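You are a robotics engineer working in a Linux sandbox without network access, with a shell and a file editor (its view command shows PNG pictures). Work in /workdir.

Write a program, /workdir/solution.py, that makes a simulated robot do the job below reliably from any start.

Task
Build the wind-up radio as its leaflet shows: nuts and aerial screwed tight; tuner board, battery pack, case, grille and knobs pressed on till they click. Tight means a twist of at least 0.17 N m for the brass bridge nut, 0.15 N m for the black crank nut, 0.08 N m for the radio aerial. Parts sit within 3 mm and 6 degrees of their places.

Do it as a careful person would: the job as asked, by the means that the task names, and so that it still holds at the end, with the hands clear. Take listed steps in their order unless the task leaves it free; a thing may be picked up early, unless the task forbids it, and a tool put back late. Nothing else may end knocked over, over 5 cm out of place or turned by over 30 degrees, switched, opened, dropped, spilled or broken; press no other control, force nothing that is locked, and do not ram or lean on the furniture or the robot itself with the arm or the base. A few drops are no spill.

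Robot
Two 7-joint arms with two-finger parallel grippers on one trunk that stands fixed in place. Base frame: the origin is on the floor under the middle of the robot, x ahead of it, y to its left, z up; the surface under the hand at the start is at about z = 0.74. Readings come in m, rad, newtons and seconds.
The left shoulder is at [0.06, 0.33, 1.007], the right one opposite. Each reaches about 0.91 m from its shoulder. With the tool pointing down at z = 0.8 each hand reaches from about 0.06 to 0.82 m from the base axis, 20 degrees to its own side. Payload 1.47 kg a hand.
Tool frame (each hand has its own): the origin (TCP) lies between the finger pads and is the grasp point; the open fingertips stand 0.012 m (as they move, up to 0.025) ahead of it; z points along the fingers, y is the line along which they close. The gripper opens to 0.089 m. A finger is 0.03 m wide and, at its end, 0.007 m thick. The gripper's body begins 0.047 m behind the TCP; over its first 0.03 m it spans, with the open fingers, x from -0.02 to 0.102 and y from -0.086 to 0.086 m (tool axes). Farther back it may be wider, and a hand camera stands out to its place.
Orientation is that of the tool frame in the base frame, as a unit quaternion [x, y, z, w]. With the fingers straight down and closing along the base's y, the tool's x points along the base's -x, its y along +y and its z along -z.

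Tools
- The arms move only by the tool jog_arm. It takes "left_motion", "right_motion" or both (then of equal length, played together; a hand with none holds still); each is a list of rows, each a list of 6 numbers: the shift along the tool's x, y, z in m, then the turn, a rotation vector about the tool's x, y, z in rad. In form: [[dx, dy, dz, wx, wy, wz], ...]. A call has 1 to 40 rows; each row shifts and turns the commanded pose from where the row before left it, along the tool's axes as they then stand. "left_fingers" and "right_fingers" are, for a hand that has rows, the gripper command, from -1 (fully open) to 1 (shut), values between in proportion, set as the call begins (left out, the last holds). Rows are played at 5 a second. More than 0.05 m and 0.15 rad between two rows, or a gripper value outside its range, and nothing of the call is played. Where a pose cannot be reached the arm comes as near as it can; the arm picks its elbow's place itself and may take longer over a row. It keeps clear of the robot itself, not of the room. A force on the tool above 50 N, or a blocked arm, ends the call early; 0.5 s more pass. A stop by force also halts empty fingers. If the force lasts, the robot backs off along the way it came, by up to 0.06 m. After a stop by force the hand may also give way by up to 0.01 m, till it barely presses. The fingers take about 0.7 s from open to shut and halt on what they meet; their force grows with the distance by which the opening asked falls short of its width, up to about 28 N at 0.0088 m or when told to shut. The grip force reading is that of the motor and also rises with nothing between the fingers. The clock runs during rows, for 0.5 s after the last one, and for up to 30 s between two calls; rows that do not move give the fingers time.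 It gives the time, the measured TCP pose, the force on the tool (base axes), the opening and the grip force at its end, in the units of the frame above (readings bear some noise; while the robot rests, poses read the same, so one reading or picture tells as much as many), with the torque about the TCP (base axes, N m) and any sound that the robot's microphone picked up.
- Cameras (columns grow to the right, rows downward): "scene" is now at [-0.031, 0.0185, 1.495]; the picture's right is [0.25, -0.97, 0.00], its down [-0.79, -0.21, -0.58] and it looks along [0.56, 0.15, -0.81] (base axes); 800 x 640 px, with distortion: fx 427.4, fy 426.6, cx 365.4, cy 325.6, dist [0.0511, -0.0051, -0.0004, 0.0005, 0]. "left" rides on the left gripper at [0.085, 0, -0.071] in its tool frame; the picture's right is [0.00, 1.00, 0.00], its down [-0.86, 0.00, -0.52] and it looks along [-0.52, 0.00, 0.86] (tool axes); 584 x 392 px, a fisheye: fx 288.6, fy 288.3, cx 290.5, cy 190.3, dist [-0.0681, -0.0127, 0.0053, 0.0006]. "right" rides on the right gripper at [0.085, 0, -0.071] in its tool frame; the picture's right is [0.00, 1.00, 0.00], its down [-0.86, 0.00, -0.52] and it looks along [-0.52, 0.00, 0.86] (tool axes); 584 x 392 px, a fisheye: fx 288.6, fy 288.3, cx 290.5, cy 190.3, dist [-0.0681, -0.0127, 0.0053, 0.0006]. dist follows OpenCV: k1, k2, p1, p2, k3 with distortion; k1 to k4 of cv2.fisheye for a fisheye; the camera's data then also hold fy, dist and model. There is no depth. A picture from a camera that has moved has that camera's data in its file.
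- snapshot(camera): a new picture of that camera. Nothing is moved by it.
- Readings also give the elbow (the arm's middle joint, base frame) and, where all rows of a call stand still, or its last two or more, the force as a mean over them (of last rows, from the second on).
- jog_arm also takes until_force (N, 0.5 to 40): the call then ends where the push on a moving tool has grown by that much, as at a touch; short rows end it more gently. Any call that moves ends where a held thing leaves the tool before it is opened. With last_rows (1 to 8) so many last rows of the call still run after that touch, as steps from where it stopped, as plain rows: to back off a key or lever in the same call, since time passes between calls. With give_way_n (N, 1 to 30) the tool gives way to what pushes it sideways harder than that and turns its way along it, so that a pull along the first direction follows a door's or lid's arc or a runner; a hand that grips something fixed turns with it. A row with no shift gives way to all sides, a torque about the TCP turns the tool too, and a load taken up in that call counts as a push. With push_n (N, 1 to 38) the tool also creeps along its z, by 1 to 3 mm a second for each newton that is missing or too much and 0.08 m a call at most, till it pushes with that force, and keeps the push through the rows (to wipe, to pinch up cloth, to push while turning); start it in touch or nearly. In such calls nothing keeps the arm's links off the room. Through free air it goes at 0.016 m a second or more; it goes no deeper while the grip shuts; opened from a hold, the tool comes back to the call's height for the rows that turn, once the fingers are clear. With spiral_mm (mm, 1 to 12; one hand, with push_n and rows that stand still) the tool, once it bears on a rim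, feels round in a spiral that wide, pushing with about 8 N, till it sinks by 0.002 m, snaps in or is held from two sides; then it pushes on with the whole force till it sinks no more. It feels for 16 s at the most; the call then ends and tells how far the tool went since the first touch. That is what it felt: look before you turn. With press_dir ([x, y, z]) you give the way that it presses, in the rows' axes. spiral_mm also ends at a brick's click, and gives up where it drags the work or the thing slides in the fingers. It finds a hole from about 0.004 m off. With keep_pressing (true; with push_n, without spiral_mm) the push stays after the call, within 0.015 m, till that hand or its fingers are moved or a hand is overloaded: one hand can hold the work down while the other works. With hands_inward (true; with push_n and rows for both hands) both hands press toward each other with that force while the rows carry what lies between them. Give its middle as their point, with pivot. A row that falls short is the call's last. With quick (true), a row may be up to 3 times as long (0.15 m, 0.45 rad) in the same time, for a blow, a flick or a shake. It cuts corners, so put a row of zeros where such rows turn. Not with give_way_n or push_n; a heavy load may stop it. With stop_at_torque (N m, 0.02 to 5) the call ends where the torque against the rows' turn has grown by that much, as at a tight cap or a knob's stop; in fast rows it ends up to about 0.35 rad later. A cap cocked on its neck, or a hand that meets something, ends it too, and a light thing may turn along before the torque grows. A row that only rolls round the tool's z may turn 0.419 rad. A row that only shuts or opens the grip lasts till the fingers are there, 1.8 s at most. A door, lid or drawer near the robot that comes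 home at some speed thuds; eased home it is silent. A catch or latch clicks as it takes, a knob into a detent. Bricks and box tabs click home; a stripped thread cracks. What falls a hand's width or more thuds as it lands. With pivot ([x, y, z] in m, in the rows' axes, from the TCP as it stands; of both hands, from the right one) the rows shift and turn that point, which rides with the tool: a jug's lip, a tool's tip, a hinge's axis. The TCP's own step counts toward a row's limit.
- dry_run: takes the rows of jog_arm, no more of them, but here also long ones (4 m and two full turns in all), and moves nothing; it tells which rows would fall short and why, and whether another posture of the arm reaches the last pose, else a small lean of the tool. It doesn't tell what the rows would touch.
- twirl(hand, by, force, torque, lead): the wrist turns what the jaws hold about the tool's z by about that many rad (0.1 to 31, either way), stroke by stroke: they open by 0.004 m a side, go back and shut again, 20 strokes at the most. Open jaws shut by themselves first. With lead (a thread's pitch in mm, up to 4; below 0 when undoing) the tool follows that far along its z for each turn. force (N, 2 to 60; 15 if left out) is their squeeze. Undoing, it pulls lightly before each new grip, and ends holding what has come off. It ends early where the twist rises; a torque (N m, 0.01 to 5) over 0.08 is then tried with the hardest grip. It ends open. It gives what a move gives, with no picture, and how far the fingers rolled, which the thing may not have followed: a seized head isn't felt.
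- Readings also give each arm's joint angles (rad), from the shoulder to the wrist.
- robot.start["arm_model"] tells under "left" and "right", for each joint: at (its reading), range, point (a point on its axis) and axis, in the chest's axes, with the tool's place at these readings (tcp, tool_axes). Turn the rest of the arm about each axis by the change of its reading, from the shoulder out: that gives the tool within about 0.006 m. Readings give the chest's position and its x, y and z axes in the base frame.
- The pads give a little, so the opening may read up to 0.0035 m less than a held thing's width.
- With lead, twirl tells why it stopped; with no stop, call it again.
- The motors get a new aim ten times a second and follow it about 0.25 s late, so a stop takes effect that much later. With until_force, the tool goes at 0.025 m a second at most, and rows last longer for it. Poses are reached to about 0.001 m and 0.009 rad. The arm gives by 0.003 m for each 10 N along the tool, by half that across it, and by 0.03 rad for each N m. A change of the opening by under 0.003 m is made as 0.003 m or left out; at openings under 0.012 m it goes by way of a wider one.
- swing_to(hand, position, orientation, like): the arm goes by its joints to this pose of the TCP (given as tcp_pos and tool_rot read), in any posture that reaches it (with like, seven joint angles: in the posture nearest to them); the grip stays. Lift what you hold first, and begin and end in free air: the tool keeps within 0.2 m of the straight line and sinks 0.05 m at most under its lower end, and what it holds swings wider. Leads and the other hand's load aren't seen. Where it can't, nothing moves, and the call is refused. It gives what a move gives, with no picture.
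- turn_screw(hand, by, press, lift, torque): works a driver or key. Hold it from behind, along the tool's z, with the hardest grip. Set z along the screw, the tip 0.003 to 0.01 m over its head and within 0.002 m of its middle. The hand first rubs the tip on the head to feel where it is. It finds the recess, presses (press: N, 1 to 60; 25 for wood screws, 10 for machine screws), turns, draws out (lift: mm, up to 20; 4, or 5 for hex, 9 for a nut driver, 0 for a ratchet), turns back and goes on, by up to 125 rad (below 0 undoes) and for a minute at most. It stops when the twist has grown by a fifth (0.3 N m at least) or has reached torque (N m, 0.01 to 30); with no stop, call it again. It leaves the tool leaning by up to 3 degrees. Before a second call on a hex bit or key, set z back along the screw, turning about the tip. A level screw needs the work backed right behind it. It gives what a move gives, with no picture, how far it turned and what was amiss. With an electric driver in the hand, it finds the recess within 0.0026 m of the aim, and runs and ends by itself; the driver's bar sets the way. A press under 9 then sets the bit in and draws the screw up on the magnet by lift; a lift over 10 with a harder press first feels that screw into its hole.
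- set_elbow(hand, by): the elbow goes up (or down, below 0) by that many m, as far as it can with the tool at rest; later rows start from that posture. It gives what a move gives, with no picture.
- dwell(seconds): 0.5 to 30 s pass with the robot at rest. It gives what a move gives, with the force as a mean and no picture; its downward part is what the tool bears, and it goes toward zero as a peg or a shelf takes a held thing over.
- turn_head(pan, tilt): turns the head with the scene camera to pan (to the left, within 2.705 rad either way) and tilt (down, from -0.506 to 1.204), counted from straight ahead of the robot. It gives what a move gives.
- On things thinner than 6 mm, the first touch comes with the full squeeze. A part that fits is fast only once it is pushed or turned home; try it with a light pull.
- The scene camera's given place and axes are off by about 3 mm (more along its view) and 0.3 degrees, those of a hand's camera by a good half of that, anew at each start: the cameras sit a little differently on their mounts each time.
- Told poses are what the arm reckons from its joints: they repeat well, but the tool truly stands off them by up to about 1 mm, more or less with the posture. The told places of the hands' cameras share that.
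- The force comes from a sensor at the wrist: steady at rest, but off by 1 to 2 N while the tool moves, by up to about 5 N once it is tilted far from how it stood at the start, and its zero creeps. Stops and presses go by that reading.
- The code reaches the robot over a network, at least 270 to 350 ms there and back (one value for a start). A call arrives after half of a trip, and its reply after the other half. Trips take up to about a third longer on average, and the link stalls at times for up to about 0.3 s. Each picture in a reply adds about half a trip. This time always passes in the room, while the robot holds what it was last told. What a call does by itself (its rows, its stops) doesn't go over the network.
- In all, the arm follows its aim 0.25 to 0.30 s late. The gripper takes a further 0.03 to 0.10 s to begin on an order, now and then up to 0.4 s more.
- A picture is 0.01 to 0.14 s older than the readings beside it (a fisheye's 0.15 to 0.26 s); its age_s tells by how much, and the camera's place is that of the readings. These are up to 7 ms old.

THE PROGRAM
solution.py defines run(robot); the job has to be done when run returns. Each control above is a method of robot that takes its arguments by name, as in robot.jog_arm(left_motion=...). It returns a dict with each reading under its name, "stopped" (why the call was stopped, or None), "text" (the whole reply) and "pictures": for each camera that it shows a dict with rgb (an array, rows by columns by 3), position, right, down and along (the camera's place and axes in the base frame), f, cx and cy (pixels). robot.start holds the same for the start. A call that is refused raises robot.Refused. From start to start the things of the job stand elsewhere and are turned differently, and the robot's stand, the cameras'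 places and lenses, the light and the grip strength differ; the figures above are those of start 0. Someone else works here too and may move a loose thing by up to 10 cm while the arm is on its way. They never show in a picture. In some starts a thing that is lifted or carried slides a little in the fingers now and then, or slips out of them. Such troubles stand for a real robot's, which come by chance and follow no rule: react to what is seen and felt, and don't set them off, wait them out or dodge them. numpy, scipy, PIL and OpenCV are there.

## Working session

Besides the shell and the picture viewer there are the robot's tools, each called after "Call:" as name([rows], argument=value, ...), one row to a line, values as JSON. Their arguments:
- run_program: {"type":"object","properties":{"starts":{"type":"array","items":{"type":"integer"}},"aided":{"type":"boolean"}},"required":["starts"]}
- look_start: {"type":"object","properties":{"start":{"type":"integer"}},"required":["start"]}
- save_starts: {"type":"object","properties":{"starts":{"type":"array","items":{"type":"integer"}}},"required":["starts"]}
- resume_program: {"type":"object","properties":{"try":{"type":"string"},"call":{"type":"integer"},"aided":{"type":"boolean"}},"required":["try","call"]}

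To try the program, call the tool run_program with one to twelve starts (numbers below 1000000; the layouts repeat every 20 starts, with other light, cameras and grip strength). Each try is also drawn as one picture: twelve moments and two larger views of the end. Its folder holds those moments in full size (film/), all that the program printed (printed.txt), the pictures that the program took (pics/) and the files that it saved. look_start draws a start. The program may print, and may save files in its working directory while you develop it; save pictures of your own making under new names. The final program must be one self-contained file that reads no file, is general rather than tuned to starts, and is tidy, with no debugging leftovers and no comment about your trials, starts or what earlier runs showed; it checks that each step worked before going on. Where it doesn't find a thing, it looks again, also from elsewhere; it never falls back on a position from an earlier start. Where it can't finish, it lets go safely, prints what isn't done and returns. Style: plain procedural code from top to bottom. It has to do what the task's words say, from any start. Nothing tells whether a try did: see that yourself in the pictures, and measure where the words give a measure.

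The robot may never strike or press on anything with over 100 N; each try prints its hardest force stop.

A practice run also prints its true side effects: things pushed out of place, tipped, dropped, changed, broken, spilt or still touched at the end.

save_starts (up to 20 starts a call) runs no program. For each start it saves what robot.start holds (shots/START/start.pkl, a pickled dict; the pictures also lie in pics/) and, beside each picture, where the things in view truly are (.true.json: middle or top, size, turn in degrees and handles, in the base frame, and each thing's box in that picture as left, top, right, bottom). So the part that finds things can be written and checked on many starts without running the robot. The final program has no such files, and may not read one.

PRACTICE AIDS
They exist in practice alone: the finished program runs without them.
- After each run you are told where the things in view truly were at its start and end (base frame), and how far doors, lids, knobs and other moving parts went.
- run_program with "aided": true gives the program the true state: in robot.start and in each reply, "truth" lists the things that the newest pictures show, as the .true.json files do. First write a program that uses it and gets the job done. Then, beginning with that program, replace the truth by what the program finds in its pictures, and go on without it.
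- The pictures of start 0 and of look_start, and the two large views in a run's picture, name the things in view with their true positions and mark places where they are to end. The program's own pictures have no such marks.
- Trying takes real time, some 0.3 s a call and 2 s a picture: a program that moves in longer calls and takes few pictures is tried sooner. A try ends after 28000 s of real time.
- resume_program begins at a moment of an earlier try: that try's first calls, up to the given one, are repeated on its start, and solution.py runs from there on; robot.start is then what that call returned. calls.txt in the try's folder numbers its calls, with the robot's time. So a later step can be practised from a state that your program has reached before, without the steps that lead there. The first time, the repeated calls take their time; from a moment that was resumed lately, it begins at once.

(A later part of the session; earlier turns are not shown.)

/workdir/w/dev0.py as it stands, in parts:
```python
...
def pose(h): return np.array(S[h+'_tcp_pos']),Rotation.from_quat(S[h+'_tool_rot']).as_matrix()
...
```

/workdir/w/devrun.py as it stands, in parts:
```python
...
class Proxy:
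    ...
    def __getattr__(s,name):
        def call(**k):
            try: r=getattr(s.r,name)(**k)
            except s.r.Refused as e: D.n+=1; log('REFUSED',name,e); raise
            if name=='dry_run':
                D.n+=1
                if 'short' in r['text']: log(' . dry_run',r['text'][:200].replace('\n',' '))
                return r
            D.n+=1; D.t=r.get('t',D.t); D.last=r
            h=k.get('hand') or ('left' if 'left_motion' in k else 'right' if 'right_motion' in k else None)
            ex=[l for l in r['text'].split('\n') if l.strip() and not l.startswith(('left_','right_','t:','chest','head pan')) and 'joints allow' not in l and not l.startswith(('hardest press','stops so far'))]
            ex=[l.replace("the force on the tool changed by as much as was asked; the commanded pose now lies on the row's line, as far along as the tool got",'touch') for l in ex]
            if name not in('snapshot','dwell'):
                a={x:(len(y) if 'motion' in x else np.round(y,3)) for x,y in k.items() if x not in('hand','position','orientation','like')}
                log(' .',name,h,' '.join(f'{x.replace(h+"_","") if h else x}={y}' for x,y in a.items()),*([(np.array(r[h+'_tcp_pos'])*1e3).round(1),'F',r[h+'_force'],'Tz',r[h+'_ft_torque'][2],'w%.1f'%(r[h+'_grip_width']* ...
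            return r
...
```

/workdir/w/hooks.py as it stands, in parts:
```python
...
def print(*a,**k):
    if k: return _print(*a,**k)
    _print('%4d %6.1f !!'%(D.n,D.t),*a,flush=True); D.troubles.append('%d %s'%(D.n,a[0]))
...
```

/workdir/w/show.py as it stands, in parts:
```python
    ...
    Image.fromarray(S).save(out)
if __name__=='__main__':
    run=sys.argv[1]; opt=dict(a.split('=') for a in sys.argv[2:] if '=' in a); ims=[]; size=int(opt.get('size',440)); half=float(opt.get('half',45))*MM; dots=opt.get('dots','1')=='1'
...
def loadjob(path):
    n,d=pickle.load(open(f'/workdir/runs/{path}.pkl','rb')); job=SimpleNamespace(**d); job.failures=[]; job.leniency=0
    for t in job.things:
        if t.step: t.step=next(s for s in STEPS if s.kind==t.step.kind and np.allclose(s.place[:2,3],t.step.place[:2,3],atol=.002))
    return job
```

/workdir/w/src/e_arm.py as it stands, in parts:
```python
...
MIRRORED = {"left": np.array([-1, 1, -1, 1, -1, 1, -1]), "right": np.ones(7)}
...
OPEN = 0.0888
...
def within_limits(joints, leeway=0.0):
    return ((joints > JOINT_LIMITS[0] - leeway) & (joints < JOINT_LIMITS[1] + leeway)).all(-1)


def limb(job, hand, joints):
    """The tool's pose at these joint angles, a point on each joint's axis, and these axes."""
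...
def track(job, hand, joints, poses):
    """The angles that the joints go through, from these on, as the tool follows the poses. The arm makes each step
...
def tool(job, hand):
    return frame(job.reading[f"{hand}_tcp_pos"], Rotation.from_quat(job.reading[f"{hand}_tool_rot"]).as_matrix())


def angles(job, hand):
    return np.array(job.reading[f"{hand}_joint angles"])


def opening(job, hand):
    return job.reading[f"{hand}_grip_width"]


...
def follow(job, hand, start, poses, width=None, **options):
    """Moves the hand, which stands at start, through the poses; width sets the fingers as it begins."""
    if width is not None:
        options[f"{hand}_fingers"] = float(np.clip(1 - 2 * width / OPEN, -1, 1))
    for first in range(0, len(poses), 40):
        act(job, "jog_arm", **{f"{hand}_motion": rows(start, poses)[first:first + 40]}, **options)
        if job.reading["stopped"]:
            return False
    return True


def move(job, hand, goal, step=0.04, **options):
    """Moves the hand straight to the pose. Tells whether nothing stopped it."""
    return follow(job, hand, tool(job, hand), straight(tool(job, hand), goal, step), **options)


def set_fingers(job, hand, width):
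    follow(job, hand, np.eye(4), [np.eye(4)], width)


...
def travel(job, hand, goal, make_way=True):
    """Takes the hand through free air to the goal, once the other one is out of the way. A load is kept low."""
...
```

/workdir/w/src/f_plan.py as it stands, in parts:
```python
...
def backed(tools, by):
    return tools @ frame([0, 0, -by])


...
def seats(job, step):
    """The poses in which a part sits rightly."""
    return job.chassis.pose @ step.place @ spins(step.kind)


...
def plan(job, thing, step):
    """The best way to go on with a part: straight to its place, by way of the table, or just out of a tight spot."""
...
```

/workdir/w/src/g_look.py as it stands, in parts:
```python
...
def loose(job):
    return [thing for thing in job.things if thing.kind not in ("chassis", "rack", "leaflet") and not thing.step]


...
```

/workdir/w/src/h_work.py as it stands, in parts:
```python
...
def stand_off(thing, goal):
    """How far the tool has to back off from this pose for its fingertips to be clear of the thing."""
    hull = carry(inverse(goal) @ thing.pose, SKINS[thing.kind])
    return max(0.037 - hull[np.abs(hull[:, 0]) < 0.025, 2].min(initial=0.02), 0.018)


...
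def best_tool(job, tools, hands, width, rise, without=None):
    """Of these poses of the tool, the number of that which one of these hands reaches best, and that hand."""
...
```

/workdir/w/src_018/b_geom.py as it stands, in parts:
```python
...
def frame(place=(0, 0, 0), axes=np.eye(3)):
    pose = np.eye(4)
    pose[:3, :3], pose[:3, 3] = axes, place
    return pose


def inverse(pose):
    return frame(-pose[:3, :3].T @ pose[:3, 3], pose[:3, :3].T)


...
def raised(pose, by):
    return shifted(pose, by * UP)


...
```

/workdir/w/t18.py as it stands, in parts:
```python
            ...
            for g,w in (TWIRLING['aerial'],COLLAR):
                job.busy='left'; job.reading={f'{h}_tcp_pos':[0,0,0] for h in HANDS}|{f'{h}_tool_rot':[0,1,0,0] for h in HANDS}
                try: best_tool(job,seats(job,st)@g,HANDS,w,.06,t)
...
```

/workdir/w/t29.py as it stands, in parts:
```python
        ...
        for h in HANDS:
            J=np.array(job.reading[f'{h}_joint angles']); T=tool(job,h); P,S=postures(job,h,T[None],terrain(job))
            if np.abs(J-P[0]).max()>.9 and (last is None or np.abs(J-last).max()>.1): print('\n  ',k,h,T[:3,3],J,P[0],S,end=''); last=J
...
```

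Call:
run_program(starts=[31,33,35,36,37,38,39,27,21,25,49,34])

```text
start 31: the program ran to its end; ended at 1431 s after 771 calls; force stops 0; side effects: wr nut is still touched; picture: runs/020_start31/film.png
truly, at the start (base frame, m): radio chassis middle [0.49, 0.067, 0.796], turned 151.0 degrees; spring drum middle [0.309, -0.269, 0.78], turned -104.0 degrees; cream gear middle [0.394, -0.231, 0.757], turned -88.0 degrees; red gear middle [0.305, -0.089, 0.757], turned -65.0 degrees; small dynamo middle [0.643, -0.196, 0.754], turned -90.0 degrees; white spacer middle [0.65, -0.252, 0.757], turned -30.0 degrees; white spacer middle [0.51, -0.414, 0.757], turned -51.0 degrees; blue gear bridge middle [0.459, -0.201, 0.769], turned -91.0 degrees; small loudspeaker middle [0.631, -0.427, 0.764], turned -59.0 degrees; yellow crank middle [0.283, -0.172, 0.755], turned 98.0 degrees; brass bridge nut middle [0.301, -0.341, 0.747], turned 12.0 degrees; brass bridge nut middle [0.373, -0.239, 0.747], turned -109.0 degrees; tuner board middle [0.247, 0.024, 0.749], turned -3.0 degrees; green battery pack middle [0.301, 0.289, 0.747], turned -19.0 degrees; teal radio case middle [0.54, 0.475, 0.779], turned -111.0 degrees; speaker grille middle [0.379, 0.515, 0.747], turned -1.0 degrees
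truly, at the end (base frame, m): radio chassis middle [0.489, 0.067, 0.796], turned 150.0 degrees; spring drum middle [0.515, 0.012, 0.792], turned -103.0 degrees; cream gear middle [0.484, 0.029, 0.769], turned -93.0 degrees; red gear middle [0.458, 0.044, 0.769], turned 42.0 degrees; small dynamo middle [0.436, 0.057, 0.768], turned -32.0 degrees; white spacer middle [0.407, 0.073, 0.769], turned 1.0 degrees; white spacer middle [0.552, -0.009, 0.769], turned 60.0 degrees; blue gear bridge middle [0.479, 0.032, 0.79], turned 150.0 degrees; small loudspeaker middle [0.631, -0.427, 0.764], turned -59.0 degrees; yellow crank middle [0.283, -0.172, 0.755], turned 98.0 degrees; brass bridge nut middle [0.34, -0.028, 0.772], turned -114.0 degrees; brass bridge nut middle [0.551, -0.009, 0.8], turned -131.0 degrees; tuner board middle [0.247, 0.024, 0.749], turned -3.0 degrees; green battery pack middle [0.301, 0.289, 0.747], turned -19.0 degrees; teal radio case middle [0.54, 0.475, 0.779], turned -111.0 degrees; speaker grille middle [0.379, 0.515, 0.747], turned -1.0 degrees
undone ['brass nut', 'battery'] 31

start 33: the program ran to its end; ended at 732 s after 358 calls; force stops 0; side effects: none; picture: runs/020_start33/film.png
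truly, at the start (base frame, m): radio chassis middle [0.576, 0.117, 0.796], turned -58.0 degrees; spring drum middle [0.357, -0.249, 0.78], turned -43.0 degrees; cream gear middle [0.511, -0.391, 0.757], turned -105.0 degrees; red gear middle [0.59, -0.088, 0.77], turned -173.0 degrees; small dynamo middle [0.456, -0.325, 0.756], turned 28.0 degrees; white spacer middle [0.343, -0.155, 0.757], turned -40.0 degrees; white spacer middle [0.585, -0.235, 0.771], turned -83.0 degrees; blue gear bridge middle [0.492, -0.176, 0.769], turned -90.0 degrees; small loudspeaker middle [0.547, -0.3, 0.768], turned -90.0 degrees; yellow crank middle [0.384, -0.103, 0.755], turned 151.0 degrees; brass bridge nut middle [0.391, 0.044, 0.747], turned 167.0 degrees; brass bridge nut middle [0.64, -0.405, 0.747], turned -169.0 degrees; tuner board middle [0.288, 0.125, 0.745], turned -79.0 degrees; green battery pack middle [0.404, 0.23, 0.747], turned 67.0 degrees; teal radio case middle [0.592, 0.411, 0.779], turned 178.0 degrees; speaker grille middle [0.385, 0.565, 0.747], turned -157.0 degrees
truly, at the end (base frame, m): radio chassis middle [0.575, 0.117, 0.796], turned -58.0 degrees; spring drum middle [0.578, 0.178, 0.792], turned -31.0 degrees; cream gear middle [0.597, 0.148, 0.769], turned 72.0 degrees; red gear middle [0.47, 0.002, 0.757], turned -145.0 degrees; small dynamo middle [0.627, 0.101, 0.768], turned 153.0 degrees; white spacer middle [0.343, -0.155, 0.757], turned -40.0 degrees; white spacer middle [0.585, -0.235, 0.771], turned -83.0 degrees; blue gear bridge middle [0.492, -0.176, 0.769], turned -90.0 degrees; small loudspeaker middle [0.547, -0.3, 0.768], turned -90.0 degrees; yellow crank middle [0.384, -0.103, 0.755], turned 151.0 degrees; brass bridge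 nut middle [0.391, 0.044, 0.747], turned 167.0 degrees; brass bridge nut middle [0.64, -0.405, 0.747], turned -169.0 degrees; tuner board middle [0.288, 0.125, 0.745], turned -79.0 degrees; green battery pack middle [0.404, 0.23, 0.747], turned 67.0 degrees; teal radio case middle [0.592, 0.411, 0.779], turned 178.0 degrees; speaker grille middle [0.385, 0.565, 0.747], turned -157.0 degrees
undone ['red gear', 'spacer'] 15

start 35: the program ran to its end; ended at 1299 s after 746 calls; force stops 0; side effects: wr small is still touched; picture: runs/020_start35/film.png
truly, at the start (base frame, m): radio chassis middle [0.517, 0.141, 0.796], turned -91.0 degrees; spring drum middle [0.663, -0.316, 0.78], turned -126.0 degrees; cream gear middle [0.367, -0.145, 0.756], turned 53.0 degrees; red gear middle [0.369, -0.056, 0.757], turned 92.0 degrees; small dynamo middle [0.639, 0.074, 0.756], turned 103.0 degrees; white spacer middle [0.445, -0.053, 0.757], turned -123.0 degrees; white spacer middle [0.689, 0.065, 0.757], turned -177.0 degrees; blue gear bridge middle [0.492, -0.126, 0.769], turned -90.0 degrees; small loudspeaker middle [0.532, -0.328, 0.764], turned 22.0 degrees; yellow crank middle [0.384, -0.228, 0.755], turned -137.0 degrees; brass bridge nut middle [0.737, -0.071, 0.747], turned 114.0 degrees; brass bridge nut middle [0.652, 0.017, 0.747], turned 35.0 degrees; tuner board middle [0.354, 0.164, 0.749], turned 2.0 degrees; green battery pack middle [0.385, 0.004, 0.747], turned -154.0 degrees; teal radio case middle [0.584, 0.474, 0.779], turned -99.0 degrees; speaker grille middle [0.378, 0.421, 0.747], turned 137.0 degrees
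truly, at the end (base frame, m): radio chassis middle [0.517, 0.141, 0.796], turned -91.0 degrees; spring drum middle [0.553, 0.19, 0.792], turned -65.0 degrees; cream gear middle [0.552, 0.155, 0.769], turned 149.0 degrees; red gear middle [0.455, 0.3, 0.929], turned -90.0 degrees; small dynamo middle [0.55, 0.099, 0.768], turned 168.0 degrees; white spacer middle [0.445, -0.053, 0.757], turned -123.0 degrees; white spacer middle [0.689, 0.065, 0.757], turned -177.0 degrees; blue gear bridge middle [0.492, -0.126, 0.769], turned -90.0 degrees; small loudspeaker middle [0.532, -0.328, 0.764], turned 22.0 degrees; yellow crank middle [0.384, -0.228, 0.755], turned -137.0 degrees; brass bridge nut middle [0.737, -0.071, 0.747], turned 114.0 degrees; brass bridge nut middle [0.652, 0.017, 0.747], turned 35.0 degrees; tuner board middle [0.354, 0.164, 0.749], turned 2.0 degrees; green battery pack middle [0.385, 0.004, 0.747], turned -154.0 degrees; teal radio case middle [0.584, 0.474, 0.779], turned -99.0 degrees; speaker grille middle [0.378, 0.421, 0.747], turned 137.0 degrees
undone ['red gear', 'spacer'] 19

start 36: the program ran to its end; ended at 451 s after 214 calls; force stops 0; side effects: none; picture: runs/020_start36/film.png
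truly, at the start (base frame, m): radio chassis middle [0.581, 0.272, 0.796], turned 104.0 degrees; spring drum middle [0.336, 0.032, 0.78], turned 5.0 degrees; cream gear middle [0.543, -0.126, 0.771], turned 14.0 degrees; red gear middle [0.505, 0.109, 0.756], turned 94.0 degrees; small dynamo middle [0.676, 0.08, 0.756], turned -73.0 degrees; white spacer middle [0.393, -0.126, 0.757], turned 123.0 degrees; white spacer middle [0.552, -0.251, 0.757], turned 37.0 degrees; blue gear bridge middle [0.492, -0.026, 0.769], turned -90.0 degrees; small loudspeaker middle [0.812, -0.085, 0.764], turned 34.0 degrees; yellow crank middle [0.347, 0.116, 0.755], turned -139.0 degrees; brass bridge nut middle [0.434, 0.321, 0.747], turned 111.0 degrees; brass bridge nut middle [0.439, -0.077, 0.747], turned 60.0 degrees; tuner board middle [0.405, 0.221, 0.749], turned 119.0 degrees; green battery pack middle [0.424, 0.103, 0.747], turned -112.0 degrees; teal radio case middle [0.581, 0.556, 0.779], turned -86.0 degrees; speaker grille middle [0.406, 0.437, 0.747], turned 124.0 degrees
truly, at the end (base frame, m): radio chassis middle [0.581, 0.272, 0.796], turned 104.0 degrees; spring drum middle [0.336, 0.032, 0.78], turned 5.0 degrees; cream gear middle [0.543, -0.126, 0.771], turned 14.0 degrees; red gear middle [0.505, 0.109, 0.756], turned 94.0 degrees; small dynamo middle [0.352, 0.321, 0.756], turned -72.0 degrees; white spacer middle [0.393, -0.126, 0.757], turned 123.0 degrees; white spacer middle [0.552, -0.251, 0.757], turned 37.0 degrees; blue gear bridge middle [0.492, -0.026, 0.769], turned -90.0 degrees; small loudspeaker middle [0.812, -0.085, 0.764], turned 34.0 degrees; yellow crank middle [0.347, 0.116, 0.755], turned -139.0 degrees; brass bridge nut middle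 [0.434, 0.321, 0.747], turned 111.0 degrees; brass bridge nut middle [0.439, -0.077, 0.747], turned 60.0 degrees; tuner board middle [0.405, 0.221, 0.749], turned 119.0 degrees; green battery pack middle [0.424, 0.103, 0.747], turned -112.0 degrees; teal radio case middle [0.581, 0.556, 0.779], turned -86.0 degrees; speaker grille middle [0.406, 0.437, 0.747], turned 124.0 degrees
undone ['dynamo', 'drum'] 14

start 37: the program ran to its end; ended at 467 s after 221 calls; force stops 0; side effects: none; picture: runs/020_start37/film.png
truly, at the start (base frame, m): radio chassis middle [0.603, 0.138, 0.796], turned -45.0 degrees; spring drum middle [0.676, -0.094, 0.794], turned 31.0 degrees; cream gear middle [0.747, -0.17, 0.757], turned -178.0 degrees; red gear middle [0.679, -0.33, 0.757], turned 129.0 degrees; small dynamo middle [0.649, -0.174, 0.77], turned -7.0 degrees; white spacer middle [0.392, -0.118, 0.757], turned -131.0 degrees; white spacer middle [0.376, 0.008, 0.757], turned 127.0 degrees; blue gear bridge middle [0.542, -0.126, 0.769], turned -90.0 degrees; small loudspeaker middle [0.418, -0.226, 0.764], turned 169.0 degrees; yellow crank middle [0.417, -0.064, 0.755], turned 154.0 degrees; brass bridge nut middle [0.405, 0.081, 0.747], turned -178.0 degrees; brass bridge nut middle [0.432, -0.005, 0.747], turned -9.0 degrees; tuner board middle [0.505, 0.359, 0.749], turned 67.0 degrees; green battery pack middle [0.413, 0.246, 0.747], turned -147.0 degrees; teal radio case middle [0.715, 0.487, 0.779], turned 84.0 degrees; speaker grille middle [0.474, 0.471, 0.747], turned -28.0 degrees
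truly, at the end (base frame, m): radio chassis middle [0.603, 0.138, 0.796], turned -45.0 degrees; spring drum middle [0.676, -0.094, 0.794], turned 31.0 degrees; cream gear middle [0.747, -0.17, 0.757], turned -178.0 degrees; red gear middle [0.679, -0.33, 0.757], turned 129.0 degrees; small dynamo middle [0.499, 0.041, 0.756], turned -10.0 degrees; white spacer middle [0.392, -0.118, 0.757], turned -131.0 degrees; white spacer middle [0.376, 0.008, 0.757], turned 127.0 degrees; blue gear bridge middle [0.542, -0.126, 0.769], turned -90.0 degrees; small loudspeaker middle [0.418, -0.226, 0.764], turned 169.0 degrees; yellow crank middle [0.417, -0.064, 0.755], turned 154.0 degrees; brass bridge nut middle [0.405, 0.081, 0.747], turned -178.0 degrees; brass bridge nut middle [0.432, -0.005, 0.747], turned -9.0 degrees; tuner board middle [0.505, 0.359, 0.749], turned 67.0 degrees; green battery pack middle [0.413, 0.246, 0.747], turned -147.0 degrees; teal radio case middle [0.715, 0.487, 0.779], turned 84.0 degrees; speaker grille middle [0.474, 0.471, 0.747], turned -28.0 degrees
undone ['dynamo', 'drum'] 14

start 38: the program ran to its end; ended at 362 s after 202 calls; force stops 0; side effects: wr drum is still touched; picture: runs/020_start38/film.png
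truly, at the start (base frame, m): radio chassis middle [0.52, 0.05, 0.796], turned -90.0 degrees; spring drum middle [0.684, -0.25, 0.787], turned 34.0 degrees; cream gear middle [0.641, -0.031, 0.757], turned 124.0 degrees; red gear middle [0.396, -0.045, 0.757], turned -147.0 degrees; small dynamo middle [0.325, -0.167, 0.756], turned -100.0 degrees; white spacer middle [0.697, -0.346, 0.757], turned 11.0 degrees; white spacer middle [0.599, -0.378, 0.757], turned 125.0 degrees; blue gear bridge middle [0.5, -0.199, 0.769], turned -92.0 degrees; small loudspeaker middle [0.418, -0.284, 0.764], turned 6.0 degrees; yellow crank middle [0.377, 0.198, 0.755], turned -143.0 degrees; brass bridge nut middle [0.302, -0.182, 0.747], turned -58.0 degrees; brass bridge nut middle [0.412, -0.187, 0.747], turned 68.0 degrees; tuner board middle [0.53, 0.277, 0.749], turned 72.0 degrees; green battery pack middle [0.348, 0.078, 0.747], turned -42.0 degrees; teal radio case middle [0.724, 0.338, 0.779], turned -171.0 degrees; speaker grille middle [0.513, 0.508, 0.747], turned -81.0 degrees
truly, at the end (base frame, m): radio chassis middle [0.52, 0.05, 0.796], turned -90.0 degrees; spring drum middle [0.453, 0.3, 0.95], turned 90.0 degrees; cream gear middle [0.641, -0.031, 0.757], turned 124.0 degrees; red gear middle [0.396, -0.045, 0.757], turned -147.0 degrees; small dynamo middle [0.555, 0.009, 0.768], turned -36.0 degrees; white spacer middle [0.697, -0.346, 0.757], turned 11.0 degrees; white spacer middle [0.599, -0.378, 0.757], turned 125.0 degrees; blue gear bridge middle [0.5, -0.199, 0.769], turned -92.0 degrees; small loudspeaker middle [0.418, -0.284, 0.764], turned 6.0 degrees; yellow crank middle [0.377, 0.198, 0.755], turned -143.0 degrees; brass bridge nut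 middle [0.302, -0.182, 0.747], turned -58.0 degrees; brass bridge nut middle [0.412, -0.187, 0.747], turned 68.0 degrees; tuner board middle [0.53, 0.277, 0.749], turned 72.0 degrees; green battery pack middle [0.348, 0.078, 0.747], turned -42.0 degrees; teal radio case middle [0.724, 0.338, 0.779], turned -171.0 degrees; speaker grille middle [0.513, 0.508, 0.747], turned -81.0 degrees
undone ['drum', 'cream gear'] 18

start 39: the program ran to its end; ended at 165 s after 75 calls; force stops 0; side effects: none; picture: runs/020_start39/film.png
truly, at the start (base frame, m): radio chassis middle [0.57, 0.15, 0.796], turned -90.0 degrees; spring drum middle [0.695, 0.175, 0.78], turned -154.0 degrees; cream gear middle [0.676, -0.322, 0.757], turned 179.0 degrees; red gear middle [0.458, -0.112, 0.757], turned 124.0 degrees; small dynamo middle [0.638, -0.177, 0.77], turned 150.0 degrees; white spacer middle [0.713, 0.093, 0.757], turned 18.0 degrees; white spacer middle [0.46, 0.146, 0.757], turned -10.0 degrees; blue gear bridge middle [0.542, -0.126, 0.769], turned -90.0 degrees; small loudspeaker middle [0.374, -0.152, 0.764], turned -39.0 degrees; yellow crank middle [0.424, -0.037, 0.755], turned 155.0 degrees; brass bridge nut middle [0.775, -0.106, 0.747], turned -42.0 degrees; brass bridge nut middle [0.449, 0.021, 0.747], turned -71.0 degrees; tuner board middle [0.402, 0.265, 0.749], turned 104.0 degrees; green battery pack middle [0.528, 0.424, 0.747], turned 62.0 degrees; teal radio case middle [0.686, 0.476, 0.779], turned -79.0 degrees; speaker grille middle [0.407, 0.479, 0.747], turned -103.0 degrees
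truly, at the end (base frame, m): radio chassis middle [0.57, 0.15, 0.796], turned -90.0 degrees; spring drum middle [0.695, 0.175, 0.78], turned -154.0 degrees; cream gear middle [0.676, -0.322, 0.757], turned 179.0 degrees; red gear middle [0.458, -0.112, 0.757], turned 124.0 degrees; small dynamo middle [0.638, -0.177, 0.77], turned 150.0 degrees; white spacer middle [0.713, 0.093, 0.757], turned 18.0 degrees; white spacer middle [0.46, 0.146, 0.757], turned -10.0 degrees; blue gear bridge middle [0.542, -0.126, 0.769], turned -90.0 degrees; small loudspeaker middle [0.374, -0.152, 0.764], turned -39.0 degrees; yellow crank middle [0.424, -0.037, 0.755], turned 155.0 degrees; brass bridge nut middle [0.775, -0.106, 0.747], turned -42.0 degrees; brass bridge nut middle [0.449, 0.021, 0.747], turned -71.0 degrees; tuner board middle [0.402, 0.265, 0.749], turned 104.0 degrees; green battery pack middle [0.528, 0.424, 0.747], turned 62.0 degrees; teal radio case middle [0.686, 0.476, 0.779], turned -79.0 degrees; speaker grille middle [0.407, 0.479, 0.747], turned -103.0 degrees
  if identify(wanted, views, allowed & bare(job), job.things, count, hints, -job.leniency) == wanted and count > 4:
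       ~~~~~~~~^^^^^^^^^^^^^^^^^^^^^^^^^^^^^^^^^^^^^^^^^^^^^^^^^^^^^^^^^^^^^^^^^^^^^^^^^^^^^
  File "/workdir/w/src/d_find.py", line 359, in identify
    claims = [claim for kind in dict.fromkeys(kinds) for claim in offers(kind, views, allowed, things, count)]
                                                                  ~~~~~~^^^^^^^^^^^^^^^^^^^^^^^^^^^^^^^^^^^^^
  File "/workdir/w/src/d_find.py", line 332, in offers
    for place in likely_places(kind, views, allowed, others, count):
                 ~~~~~~~~~~~~~^^^^^^^^^^^^^^^^^^^^^^^^^^^^^^^^^^^^^
  File "/workdir/w/src/d_find.py", line 158, in likely_places
    votes *= allowed[::2, ::2] & ((level > levels[0]) | (number == 0))
ValueError: operands could not be broadcast together with shapes (4,1) (310,500) (4,1)

start 27: the program ran to its end; ended at 1125 s after 536 calls; force stops 0; side effects: none; picture: runs/020_start27/film.png
truly, at the start (base frame, m): radio chassis middle [0.489, 0.265, 0.796], turned -95.0 degrees; spring drum middle [0.385, 0.079, 0.78], turned -170.0 degrees; cream gear middle [0.557, -0.24, 0.757], turned 76.0 degrees; red gear middle [0.617, 0.15, 0.757], turned -18.0 degrees; small dynamo middle [0.506, -0.173, 0.77], turned -47.0 degrees; white spacer middle [0.602, 0.248, 0.757], turned -87.0 degrees; white spacer middle [0.506, -0.095, 0.771], turned -175.0 degrees; blue gear bridge middle [0.461, -0.056, 0.769], turned -95.0 degrees; small loudspeaker middle [0.35, -0.168, 0.764], turned 26.0 degrees; yellow crank middle [0.342, -0.032, 0.755], turned -143.0 degrees; brass bridge nut middle [0.253, 0.101, 0.747], turned -30.0 degrees; brass bridge nut middle [0.361, 0.337, 0.747], turned 56.0 degrees; tuner board middle [0.272, 0.23, 0.749], turned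 -142.0 degrees; green battery pack middle [0.58, 0.091, 0.747], turned 174.0 degrees; teal radio case middle [0.623, 0.59, 0.779], turned -76.0 degrees; speaker grille middle [0.321, 0.583, 0.747], turned -7.0 degrees
truly, at the end (base frame, m): radio chassis middle [0.489, 0.265, 0.796], turned -95.0 degrees; spring drum middle [0.528, 0.311, 0.792], turned -140.0 degrees; cream gear middle [0.672, 0.263, 0.756], turned 107.0 degrees; red gear middle [0.617, 0.15, 0.757], turned -18.0 degrees; small dynamo middle [0.52, 0.22, 0.768], turned 49.0 degrees; white spacer middle [0.602, 0.248, 0.757], turned -86.0 degrees; white spacer middle [0.506, -0.095, 0.771], turned -175.0 degrees; blue gear bridge middle [0.461, -0.056, 0.769], turned -95.0 degrees; small loudspeaker middle [0.35, -0.168, 0.764], turned 26.0 degrees; yellow crank middle [0.342, -0.032, 0.755], turned -143.0 degrees; brass bridge nut middle [0.253, 0.101, 0.747], turned -30.0 degrees; brass bridge nut middle [0.361, 0.337, 0.747], turned 56.0 degrees; tuner board middle [0.272, 0.23, 0.749], turned -142.0 degrees; green battery pack middle [0.58, 0.091, 0.747], turned 174.0 degrees; teal radio case middle [0.623, 0.59, 0.779], turned -76.0 degrees; speaker grille middle [0.321, 0.583, 0.747], turned -7.0 degrees
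undone ['cream gear', 'red gear'] 24

start 21: the program ran to its end; ended at 2242 s after 1178 calls; force stops 0; side effects: none; picture: runs/020_start21/film.png
truly, at the start (base frame, m): radio chassis middle [0.52, 0.05, 0.796], turned -90.0 degrees; spring drum middle [0.684, -0.384, 0.78], turned -126.0 degrees; cream gear middle [0.65, 0.015, 0.757], turned -48.0 degrees; red gear middle [0.658, -0.204, 0.753], turned -84.0 degrees; small dynamo middle [0.67, -0.089, 0.756], turned -49.0 degrees; white spacer middle [0.569, -0.183, 0.771], turned -22.0 degrees; white spacer middle [0.493, -0.387, 0.771], turned 156.0 degrees; blue gear bridge middle [0.481, -0.267, 0.769], turned -86.0 degrees; small loudspeaker middle [0.358, -0.326, 0.764], turned 5.0 degrees; yellow crank middle [0.386, -0.001, 0.755], turned -100.0 degrees; brass bridge nut middle [0.338, -0.242, 0.747], turned 74.0 degrees; brass bridge nut middle [0.454, -0.111, 0.747], turned 24.0 degrees; tuner board middle [0.38, 0.174, 0.749], turned -116.0 degrees; green battery pack middle [0.301, 0.175, 0.747], turned 83.0 degrees; teal radio case middle [0.465, 0.309, 0.779], turned 1.0 degrees; speaker grille middle [0.407, 0.462, 0.747], turned 133.0 degrees
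truly, at the end (base frame, m): radio chassis middle [0.519, 0.049, 0.796], turned -91.0 degrees; spring drum middle [0.554, 0.099, 0.792], turned -120.0 degrees; cream gear middle [0.554, 0.064, 0.769], turned 15.0 degrees; red gear middle [0.553, 0.034, 0.769], turned 15.0 degrees; small dynamo middle [0.553, 0.008, 0.768], turned 14.0 degrees; white spacer middle [0.555, 0.141, 0.769], turned -7.0 degrees; white spacer middle [0.553, -0.025, 0.769], turned 110.0 degrees; blue gear bridge middle [0.554, 0.057, 0.79], turned -91.0 degrees; small loudspeaker middle [0.358, -0.326, 0.764], turned 5.0 degrees; yellow crank middle [0.386, -0.001, 0.755], turned -100.0 degrees; brass bridge nut middle [0.555, 0.141, 0.8], turned 70.0 degrees; brass bridge nut middle [0.552, -0.025, 0.8], turned 46.0 degrees; tuner board middle [0.38, 0.174, 0.749], turned -116.0 degrees; green battery pack middle [0.301, 0.175, 0.747], turned 83.0 degrees; teal radio case middle [0.465, 0.309, 0.779], turned 1.0 degrees; speaker grille middle [0.407, 0.462, 0.747], turned 133.0 degrees
undone ['brass nut', 'battery'] 11

start 25: the program ran to its end; ended at 747 s after 348 calls; force stops 0; side effects: wr big on the floor; picture: runs/020_start25/film.png
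truly, at the start (base frame, m): radio chassis middle [0.554, 0.083, 0.796], turned 62.0 degrees; spring drum middle [0.713, -0.234, 0.78], turned -155.0 degrees; cream gear middle [0.454, -0.387, 0.757], turned -112.0 degrees; red gear middle [0.537, -0.433, 0.757], turned -99.0 degrees; small dynamo middle [0.56, -0.167, 0.77], turned 146.0 degrees; white spacer middle [0.397, -0.311, 0.757], turned 30.0 degrees; white spacer middle [0.399, -0.217, 0.757], turned -160.0 degrees; blue gear bridge middle [0.468, -0.227, 0.769], turned -86.0 degrees; small loudspeaker middle [0.72, -0.386, 0.764], turned -146.0 degrees; yellow crank middle [0.357, -0.044, 0.755], turned -67.0 degrees; brass bridge nut middle [0.381, 0.061, 0.747], turned -124.0 degrees; brass bridge nut middle [0.351, -0.343, 0.747], turned -74.0 degrees; tuner board middle [0.33, 0.153, 0.749], turned -165.0 degrees; green battery pack middle [0.375, 0.256, 0.747], turned 147.0 degrees; teal radio case middle [0.685, 0.424, 0.779], turned -178.0 degrees; speaker grille middle [0.492, 0.358, 0.747], turned -29.0 degrees
truly, at the end (base frame, m): radio chassis middle [0.554, 0.083, 0.796], turned 62.0 degrees; spring drum middle [0.5, 0.055, 0.792], turned -162.0 degrees; red gear middle [0.537, -0.433, 0.757], turned -99.0 degrees; small dynamo middle [0.542, 0.136, 0.768], turned 170.0 degrees; white spacer middle [0.397, -0.311, 0.757], turned 30.0 degrees; white spacer middle [0.399, -0.217, 0.757], turned -160.0 degrees; blue gear bridge middle [0.468, -0.227, 0.769], turned -86.0 degrees; small loudspeaker middle [0.72, -0.386, 0.764], turned -146.0 degrees; yellow crank middle [0.357, -0.044, 0.755], turned -67.0 degrees; brass bridge nut middle [0.381, 0.061, 0.747], turned -124.0 degrees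; brass bridge nut middle [0.351, -0.343, 0.747], turned -74.0 degrees; tuner board middle [0.33, 0.156, 0.749], turned -168.0 degrees; green battery pack middle [0.375, 0.256, 0.747], turned 147.0 degrees; teal radio case middle [0.685, 0.424, 0.779], turned -178.0 degrees; speaker grille middle [0.492, 0.358, 0.747], turned -29.0 degrees; black crank nut middle [0.406, -0.161, 0.749], turned -42.0 degrees
undone ['cream gear', 'red gear'] 15

start 49: the program ran to its end; ended at 937 s after 452 calls; force stops 0; side effects: none; picture: runs/020_start49/film.png
truly, at the start (base frame, m): radio chassis middle [0.446, 0.121, 0.796], turned -90.0 degrees; spring drum middle [0.595, -0.029, 0.78], turned -115.0 degrees; cream gear middle [0.621, 0.072, 0.757], turned -2.0 degrees; red gear middle [0.307, -0.166, 0.757], turned 157.0 degrees; small dynamo middle [0.661, -0.289, 0.756], turned 173.0 degrees; white spacer middle [0.554, 0.168, 0.757], turned -26.0 degrees; white spacer middle [0.29, 0.075, 0.757], turned -57.0 degrees; blue gear bridge middle [0.442, -0.176, 0.769], turned -90.0 degrees; small loudspeaker middle [0.689, -0.203, 0.764], turned -38.0 degrees; yellow crank middle [0.289, -0.295, 0.755], turned -46.0 degrees; brass bridge nut middle [0.373, -0.276, 0.747], turned -11.0 degrees; brass bridge nut middle [0.327, -0.061, 0.747], turned 96.0 degrees; tuner board middle [0.351, 0.309, 0.749], turned 82.0 degrees; green battery pack middle [0.315, 0.129, 0.747], turned -92.0 degrees; teal radio case middle [0.533, 0.387, 0.779], turned -92.0 degrees; speaker grille middle [0.298, 0.442, 0.747], turned 104.0 degrees
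truly, at the end (base frame, m): radio chassis middle [0.446, 0.121, 0.796], turned -90.0 degrees; spring drum middle [0.481, 0.171, 0.792], turned -126.0 degrees; cream gear middle [0.481, 0.136, 0.769], turned 13.0 degrees; red gear middle [0.481, 0.106, 0.769], turned 130.0 degrees; small dynamo middle [0.48, 0.08, 0.768], turned 140.0 degrees; white spacer middle [0.601, 0.121, 0.757], turned -25.0 degrees; white spacer middle [0.29, 0.075, 0.757], turned -57.0 degrees; blue gear bridge middle [0.442, -0.176, 0.769], turned -90.0 degrees; small loudspeaker middle [0.689, -0.203, 0.764], turned -38.0 degrees; yellow crank middle [0.289, -0.295, 0.755], turned -46.0 degrees; brass bridge nut middle [0.373, -0.276, 0.747], turned -11.0 degrees; brass bridge nut middle [0.327, -0.061, 0.747], turned 96.0 degrees; tuner board middle [0.351, 0.309, 0.749], turned 82.0 degrees; green battery pack middle [0.315, 0.129, 0.747], turned -92.0 degrees; teal radio case middle [0.533, 0.387, 0.779], turned -92.0 degrees; speaker grille middle [0.298, 0.442, 0.747], turned 104.0 degrees
undone ['spacer', 'spacer'] 22

start 34: the program ran to its end; ended at 473 s after 225 calls; force stops 0; side effects: wr drum is still touched; picture: runs/020_start34/film.png
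truly, at the start (base frame, m): radio chassis middle [0.518, 0.129, 0.796], turned -89.0 degrees; spring drum middle [0.699, -0.126, 0.78], turned 38.0 degrees; cream gear middle [0.489, -0.307, 0.757], turned 161.0 degrees; red gear middle [0.422, -0.198, 0.757], turned -116.0 degrees; small dynamo middle [0.365, -0.135, 0.756], turned -154.0 degrees; white spacer middle [0.658, 0.035, 0.757], turned -118.0 degrees; white spacer middle [0.373, -0.088, 0.757], turned 143.0 degrees; blue gear bridge middle [0.489, -0.117, 0.769], turned -89.0 degrees; small loudspeaker middle [0.359, -0.287, 0.764], turned 110.0 degrees; yellow crank middle [0.545, 0.308, 0.755], turned -11.0 degrees; brass bridge nut middle [0.331, 0.002, 0.747], turned 177.0 degrees; brass bridge nut middle [0.339, -0.166, 0.747], turned 64.0 degrees; tuner board middle [0.371, 0.243, 0.749], turned 43.0 degrees; green battery pack middle [0.347, 0.057, 0.747], turned 142.0 degrees; teal radio case middle [0.541, 0.496, 0.779], turned 65.0 degrees; speaker grille middle [0.372, 0.397, 0.747], turned -79.0 degrees
truly, at the end (base frame, m): radio chassis middle [0.518, 0.129, 0.796], turned -89.0 degrees; spring drum middle [0.455, 0.3, 0.938], turned 49.0 degrees; cream gear middle [0.489, -0.307, 0.757], turned 161.0 degrees; red gear middle [0.422, -0.198, 0.757], turned -116.0 degrees; small dynamo middle [0.553, 0.087, 0.768], turned -127.0 degrees; white spacer middle [0.658, 0.035, 0.757], turned -118.0 degrees; white spacer middle [0.373, -0.088, 0.757], turned 143.0 degrees; blue gear bridge middle [0.489, -0.117, 0.769], turned -89.0 degrees; small loudspeaker middle [0.359, -0.287, 0.764], turned 110.0 degrees; yellow crank middle [0.547, 0.316, 0.755], turned -24.0 degrees; brass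 bridge nut middle [0.331, 0.002, 0.747], turned 177.0 degrees; brass bridge nut middle [0.339, -0.166, 0.747], turned 64.0 degrees; tuner board middle [0.371, 0.243, 0.749], turned 43.0 degrees; green battery pack middle [0.347, 0.057, 0.747], turned 142.0 degrees; teal radio case middle [0.542, 0.496, 0.779], turned 65.0 degrees; speaker grille middle [0.372, 0.397, 0.747], turned -79.0 degrees
undone ['drum', 'cream gear'] 18
```

```bash
cd /workdir/w; for d in ../runs/020_start*; do echo "$d: $(grep -E ' !! | DROP|leant|thud' $d/log.txt | cut -c13- | sed 's/.*\(thud\|leant\).*/\1/; s/!! //' | cut -c1-60 | uniq -c | sed 's/^ *1 //; s/^ *//' | head -12 | tr '\n' ';')"; done
```

```text
../runs/020_start21: dynamo: the dynamo slipped out of the fingers;dynamo: the dynamo isn't where it was;2 dynamo: the hand found no way;DROP drum [-105.   -5.  175.];thud;drum: the drum slipped out of the fingers;cream gear: the hand found no way;DROP brass nut [-66.  38. 136.];brass nut: the brass nut slipped out of the fingers;2 brass nut: the hand found no way;
../runs/020_start25: DROP cream gear [-54.  47. 146.];thud;cream gear: the cream gear slipped out of the fingers;9 cream gear: no way was found to take the cream gear;3 cream gear: the hand found no way;cream gear: the cream gear isn't where it was;
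../runs/020_start27: DROP dynamo [32. 41. 92.];dynamo: the dynamo slipped out of the fingers;3 dynamo: the hand found no way;DROP drum [ -3.  22. 175.];drum: the drum slipped out of the fingers;2 drum: the hand found no way;DROP cream gear [-19.  55. 126.];cream gear: the cream gear slipped out of the fingers;13 cream gear: the hand found no way;
../runs/020_start31: DROP spacer [-50.  10. 146.];thud;spacer: the spacer slipped out of the fingers;spacer: the hand found no way;spacer: the fingers didn't close on the spacer as they shoul;spacer: no way was found to take the spacer;spacer: the hand found no way;DROP spacer [109.  71. 106.];spacer: the spacer slipped out of the fingers;spacer: the hand found no way;spacer: the spacer isn't where it was;2 spacer: the hand found no way;
../runs/020_start33: cream gear: the cream gear isn't where it was;14 red gear: the hand found no way;
../runs/020_start34: DROP drum [-102.  -16.  175.];thud;drum: the drum slipped out of the fingers;2 drum: the hand found no way;drum: the fingers didn't close on the drum as they should;10 drum: the hand found no way;3 the hand found no way;
../runs/020_start35: 2 dynamo: the hand found no way;thud;red gear: the red gear slipped out of the fingers;red gear: the red gear isn't where it was;12 red gear: the hand found no way;3 the hand found no way;
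../runs/020_start36: 14 dynamo: the hand found no way;
../runs/020_start37: 14 dynamo: the hand found no way;
../runs/020_start38: DROP drum [-36.  22. 175.];drum: the drum slipped out of the fingers;13 drum: the hand found no way;3 the hand found no way;
../runs/020_start39: 
../runs/020_start49: DROP dynamo [ 7. 40. 92.];dynamo: the dynamo slipped out of the fingers;3 dynamo: the hand found no way;dynamo: the dynamo isn't where it was;dynamo: the hand found no way;cream gear: the hand found no way;14 spacer: the hand found no way;
```

```bash
cd /workdir/w; grep -B14 -m1 "found no way" ../runs/020_start36/log.txt | cut -c1-210; echo; grep -B12 -m1 "found no way" ../runs/020_start33/log.txt | cut -c1-210; echo;  grep -B12 -m1 "found no way" ../runs/020_start34/log.txt | cut -c1-210; tail -22 ../runs/020_start39/log.txt | head -12 | cut -c1-200
```

```text
  28   49.3 ==== 0 dynamo
  28   49.3 plan dynamo[676.  81. 756.] tilt0 c0.7 s0.54 left cost 1.5  w28 th0 tip[ 7. -0. 12.] pick 0 1s
  29   81.5  . jog_arm left motion=1 fingers=0.153 [ 199.9  600.  1120. ] F [0.0, 0.0, 0.1] Tz 0.0 w37.7 
  30   85.4  . swing_to right  [ 329.1 -310.2 1380.3] F [0.3, -0.1, -0.2] Tz 0.02 w88.8 
  31   89.1  . swing_to left  [669.7 188.6 970.9] F [-0.3, 0.2, 0.2] Tz 0.0 w37.7 
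  32   90.6  . swing_to left  [664.8  90.6 933.5] F [0.0, -0.2, -0.1] Tz 0.0 w37.7 
  34   93.1  . jog_arm left motion=6 [682.6  85.4 809.3] F [0.1, 0.1, 0.0] Tz -0.01 w37.7 
  36   94.5 refit dynamo[675.  80. 756.] tilt0 c1.6 s0.52 [-1.  -1.7  0. ]
  37   96.2  . jog_arm left motion=1 [682.   82.1 803.9] F [0.0, 0.0, 0.2] Tz -0.01 w37.7 
  38   98.6  . jog_arm left motion=5 until_force=5.0 [681.9  83.1 776.3] F [0.0, 0.0, 0.0] Tz -0.01 w37.7 
  39  100.1  . jog_arm left motion=1 fingers=1.0 [681.9  83.1 776.6] F [0.1, 0.2, 0.2] Tz -0.01 w27.8 
  40  101.6  . jog_arm left motion=3 [682.   82.7 801.7] F [0.1, -0.1, -0.5] Tz 0.0 w27.8 
  41  104.0  . jog_arm left motion=4 [662.3  90.8 948.2] F [0.1, 0.2, -0.1] Tz -0.01 w27.8 
  42  107.8  . swing_to left  [450.  299.8 947.3] F [0.1, 0.1, -0.4] Tz -0.01 w27.8 
  42  107.8 !! dynamo: the hand found no way

 155  296.7 plan red gear[590. -90. 771.] tilt0 c2.4 s0.57 left cost 1.5  w38 th0 tip[ 0.  0. 25.] pick 0 2s
 156  300.9  . jog_arm left motion=1 fingers=-0.09 [605.  122.7 817.3] F [0.4, -2.1, 0.2] Tz -0.02 w48.5 
 157  302.6  . jog_arm left motion=4 [587.5 128.7 938. ] F [0.5, -1.6, 0.5] Tz 0.01 w48.5 
 158  305.7  . swing_to left  [ 536.6  121.5 1345.7] F [-0.9, -0.3, -1.0] Tz 0.1 w48.5 
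 159  308.6  . swing_to left  [576.8 -79.5 933.4] F [-0.3, -1.3, -0.3] Tz 0.0 w48.5 
 161  310.9  . jog_arm left motion=5 [590.  -89.3 823.7] F [-0.1, -0.9, 0.0] Tz 0.01 w48.5 
 163  312.2 refit red gear[590. -89. 771.] tilt0 c2.4 s0.50 [ 0.2  0.3 -0. ]
 164  314.8  . jog_arm left motion=1 [589.  -89.5 818.4] F [0.1, -0.9, -0.4] Tz 0.01 w48.5 
 165  316.7  . jog_arm left motion=4 until_force=5.0 [589.6 -89.7 802.3] F [-0.3, -0.9, -0.1] Tz 0.02 w48.5 
 166  318.6  . jog_arm left motion=1 fingers=1.0 [589.6 -89.7 802.6] F [-0.1, -0.9, 0.0] Tz 0.02 w38.0 
 167  320.1  . jog_arm left motion=3 [588.9 -89.3 826.5] F [-0.1, -1.3, -0.6] Tz 0.02 w38.0 
 169  324.5  . jog_arm left motion=13 [448.7 299.2 959.6] F [-0.1, -1.1, 0.0] Tz 0.0 w38.0 
 169  324.5 !! red gear: the hand found no way

  48  118.5 height 0.3
  49  119.8  . jog_arm left motion=1 fingers=0.153 [553.3  87.5 791.4] F [-0.2, 0.2, -0.2] Tz 0.01 w37.6 
  50  121.2  . jog_arm left motion=2 [553.2  87.8 821. ] F [-0.3, 0.3, -0.7] Tz 0.0 w37.6 
  52  122.5 radio 0.65 [ 0.1 -0.4  0.2] [-0.  0.  0.]
  52  122.5 refit dynamo[553.  87. 767.] tilt0 c0.8 s0.46 [ 0.3 -0.1 -1.3]
  52  122.5 ==== end dynamo True 70s
  52  122.5 saved s1
  52  122.5 ==== 1 drum
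  52  122.5 plan drum[ 698. -126.  780.] tilt0 c1.5 s0.67 right cost 3.2  w16 th10 tip[ 6. -0. 54.] pick 10 4s
  53  129.4  . jog_arm right motion=1 fingers=0.414 [ 329.8 -309.9 1380.1] F [0.2, 0.2, 0.0] Tz -0.03 w25.7 
  54  131.2  . jog_arm left motion=4 [552.8  88.1 934.2] F [0.2, 0.0, -0.6] Tz 0.0 w37.6 
  55  133.5  . swing_to left  [ 198.6  600.  1120. ] F [-0.5, 0.1, -0.3] Tz 0.0 w37.6 
  56  133.5 REFUSED swing_to it found no way there; nothing moved
  67  147.4  . jog_arm left motion=2 [451.8 133.2 925.3] F [-0.4, 0.0, -0.3] Tz 0.0 w88.7 
  68  150.1  . swing_to left  [ 449.8  300.3 1043.1] F [-0.2, 0.1, -0.1] Tz 0.01 w88.7 
  69  151.7  . swing_to left  [ 449.9  300.  1042.8] F [-0.1, 0.2, 0.1] Tz 0.01 w88.7 
  70  153.2  . swing_to left  [ 449.9  300.  1042.8] F [-0.1, 0.1, 0.0] Tz 0.01 w88.7 
  71  154.8  . swing_to left  [ 449.9  300.  1042.8] F [-0.1, 0.3, 0.0] Tz 0.01 w88.7 
  73  162.7  . jog_arm left motion=31 [420.4 169.3 892.7] F [-0.1, -0.2, 0.0] Tz 0.02 w88.7 
  75  164.1 recognised spacer[461. 147. 758.] tilt0 c1.5 s0.66?; missing ['black nut']
  75  164.1 recognised missing ['black nut']
  75  164.1 examine [ 0.47 -0.2   0.76] 0.05
  75  164.1 ##   if identify(wanted, views, allowed & bare(job), job.things, count, hints, -job.leniency) == wanted and count > 4:
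       ~~~~~~~~^^^^^^^^^^^^^^^^^^^^^^^^^^^^^^^^^^^^^^^^^^^^^^^^^^^^^^^^^^^^^^^^^^^^^^^^^^^^^
  File "/workdir/w/src/d_find.py", line 359, in identify
```

```bash
cd /workdir/w; cat > fake.py <<'E'
from show import *
class Refused(Exception): pass
class Fake:
    Refused=Refused
    def __init__(s,job): s.job=job; s.log=[]; s.minroom=1
    def put(s,h,j):
        T=limb(s.job,h,j)[0]; return {f'{h}_tcp_pos':T[:3,3],f'{h}_tool_rot':Rotation.from_matrix(T[:3,:3]).as_quat(),f'{h}_joint angles':j,'text':'','stopped':None}
    def run(s,k):
        h='left' if 'left_motion' in k else 'right'; T=tool(s.job,h); way=[]
        for r in k[h+'_motion']: T=T@frame(r[:3],rot(r[3:])); way.append(T)
        return h,track(s.job,h,angles(s.job,h),way)
    def jog_arm(s,**k):
        h,J=s.run(k); s.log.append('j%d'%(len(J)-1)); r=s.put(h,J[-1])
        if h+'_fingers' in k: r[h+'_grip_width']=max((1-k[h+'_fingers'])/2*OPEN,s.job.held.width if s.job.held else 0)
        return r
    def dry_run(s,**k): h,J=s.run(k); return {'text':'' if within_limits(J*MIRRORED[h],.08).all() else 'short'}
    def swing_to(s,hand,position,orientation,like):
        s.log.append('S'); T=frame(position,Rotation.from_quat(orientation).as_matrix()); return s.put(hand,track(s.job,hand,like,[T,T])[-1])
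def trial(path,k,verbose=False):
    job=loadjob(f'{path}/s{k}'); st=STEPS[k]; job.robot=R=Fake(job); ts=[t for t in loose(job) if t.kind==st.kind]
    if not ts: return 'none'
    t=ts[0]; stage='plan'
    try:
        w=plan(job,t,st); h=w.hand; t.hand,t.width=h,w.width; G=w.pose@w.grip; set_fingers(job,h,w.width+2*w.gap); R.log=[]
        stage='pick'; travel(job,h,backed(G,stand_off(t,G))); R.log.append('|'); move(job,h,G); t.in_hand=inverse(w.grip); job.held=t; set_fingers(job,h,0); move(job,h,raised(G,.025)); R.log[-3:]=[]
        if w.laying is not None: stage='lay'; travel(job,h,raised(w.laying,.025)@w.grip)
        else:
            stage='put'; tools=seats(job,st)@w.grip; n,_=best_tool(job,tools,[h],t.width,st.entry+.025); travel(job,h,raised(tools[n],st.entry+.025))
        return h[0]+' '+''.join(R.log)
    except Trouble as e: return f'FAIL {stage} {e} '+''.join(R.log)
if __name__=='__main__':
    for path in sys.argv[1:]:
        path,*ks=path.split(':')
        for k in map(int,ks) if ks else range(19):
            if os.path.exists(f'../runs/{path}/s{k}.pkl'): print(path,k,STEPS[k].kind,trial(path,k),flush=True)
E
python3 fake.py 020_start36:0 020_start33:3; sed -n '/^def glide/,/^def perch/p' src/e_arm.py
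```

```text
020_start36 0 dynamo FAIL put the hand found no way SSSj6|j4S
020_start33 3 red gear FAIL put the hand found no way j4SSj5|j13
def glide(job, hand, goal, ground):
    """Takes the hand up, straight across as low as is clear, and down to the goal. Tells whether the arm can."""
    here = tool(job, hand)
    turn = (goal @ inverse(here))[:2, :2]
    shortest = np.arctan2(turn[1, 0] - turn[0, 1], np.trace(turn))
    for yaw in (shortest, shortest - np.copysign(2 * np.pi, shortest)):
        for height in min(here[2, 3], goal[2, 3]) + np.arange(0, 0.3, 0.015):
            start, end = (raised(pose, max(height - pose[2, 3], 0)) for pose in (here, goal))
            way = [start, *straight(start, end, yaw=yaw)]
            if headroom(job, hand, way, ground) > 0.012:
                break
        else:
            continue
        way = straight(here, start) + way[1:] + straight(end, goal)
        if (max(pose[2, 2] for pose in way) < -0.3 and passable(job, hand, track(job, hand, angles(job, hand), way), ground)
                and in_reach(job, hand, here, way[:-1][::len(way) // 39 + 1] + way[-1:])):
            follow(job, hand, here, way)
            return arrived(job, hand, goal)
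    return False


def perch(job, hand, pose, extra, ground):
```

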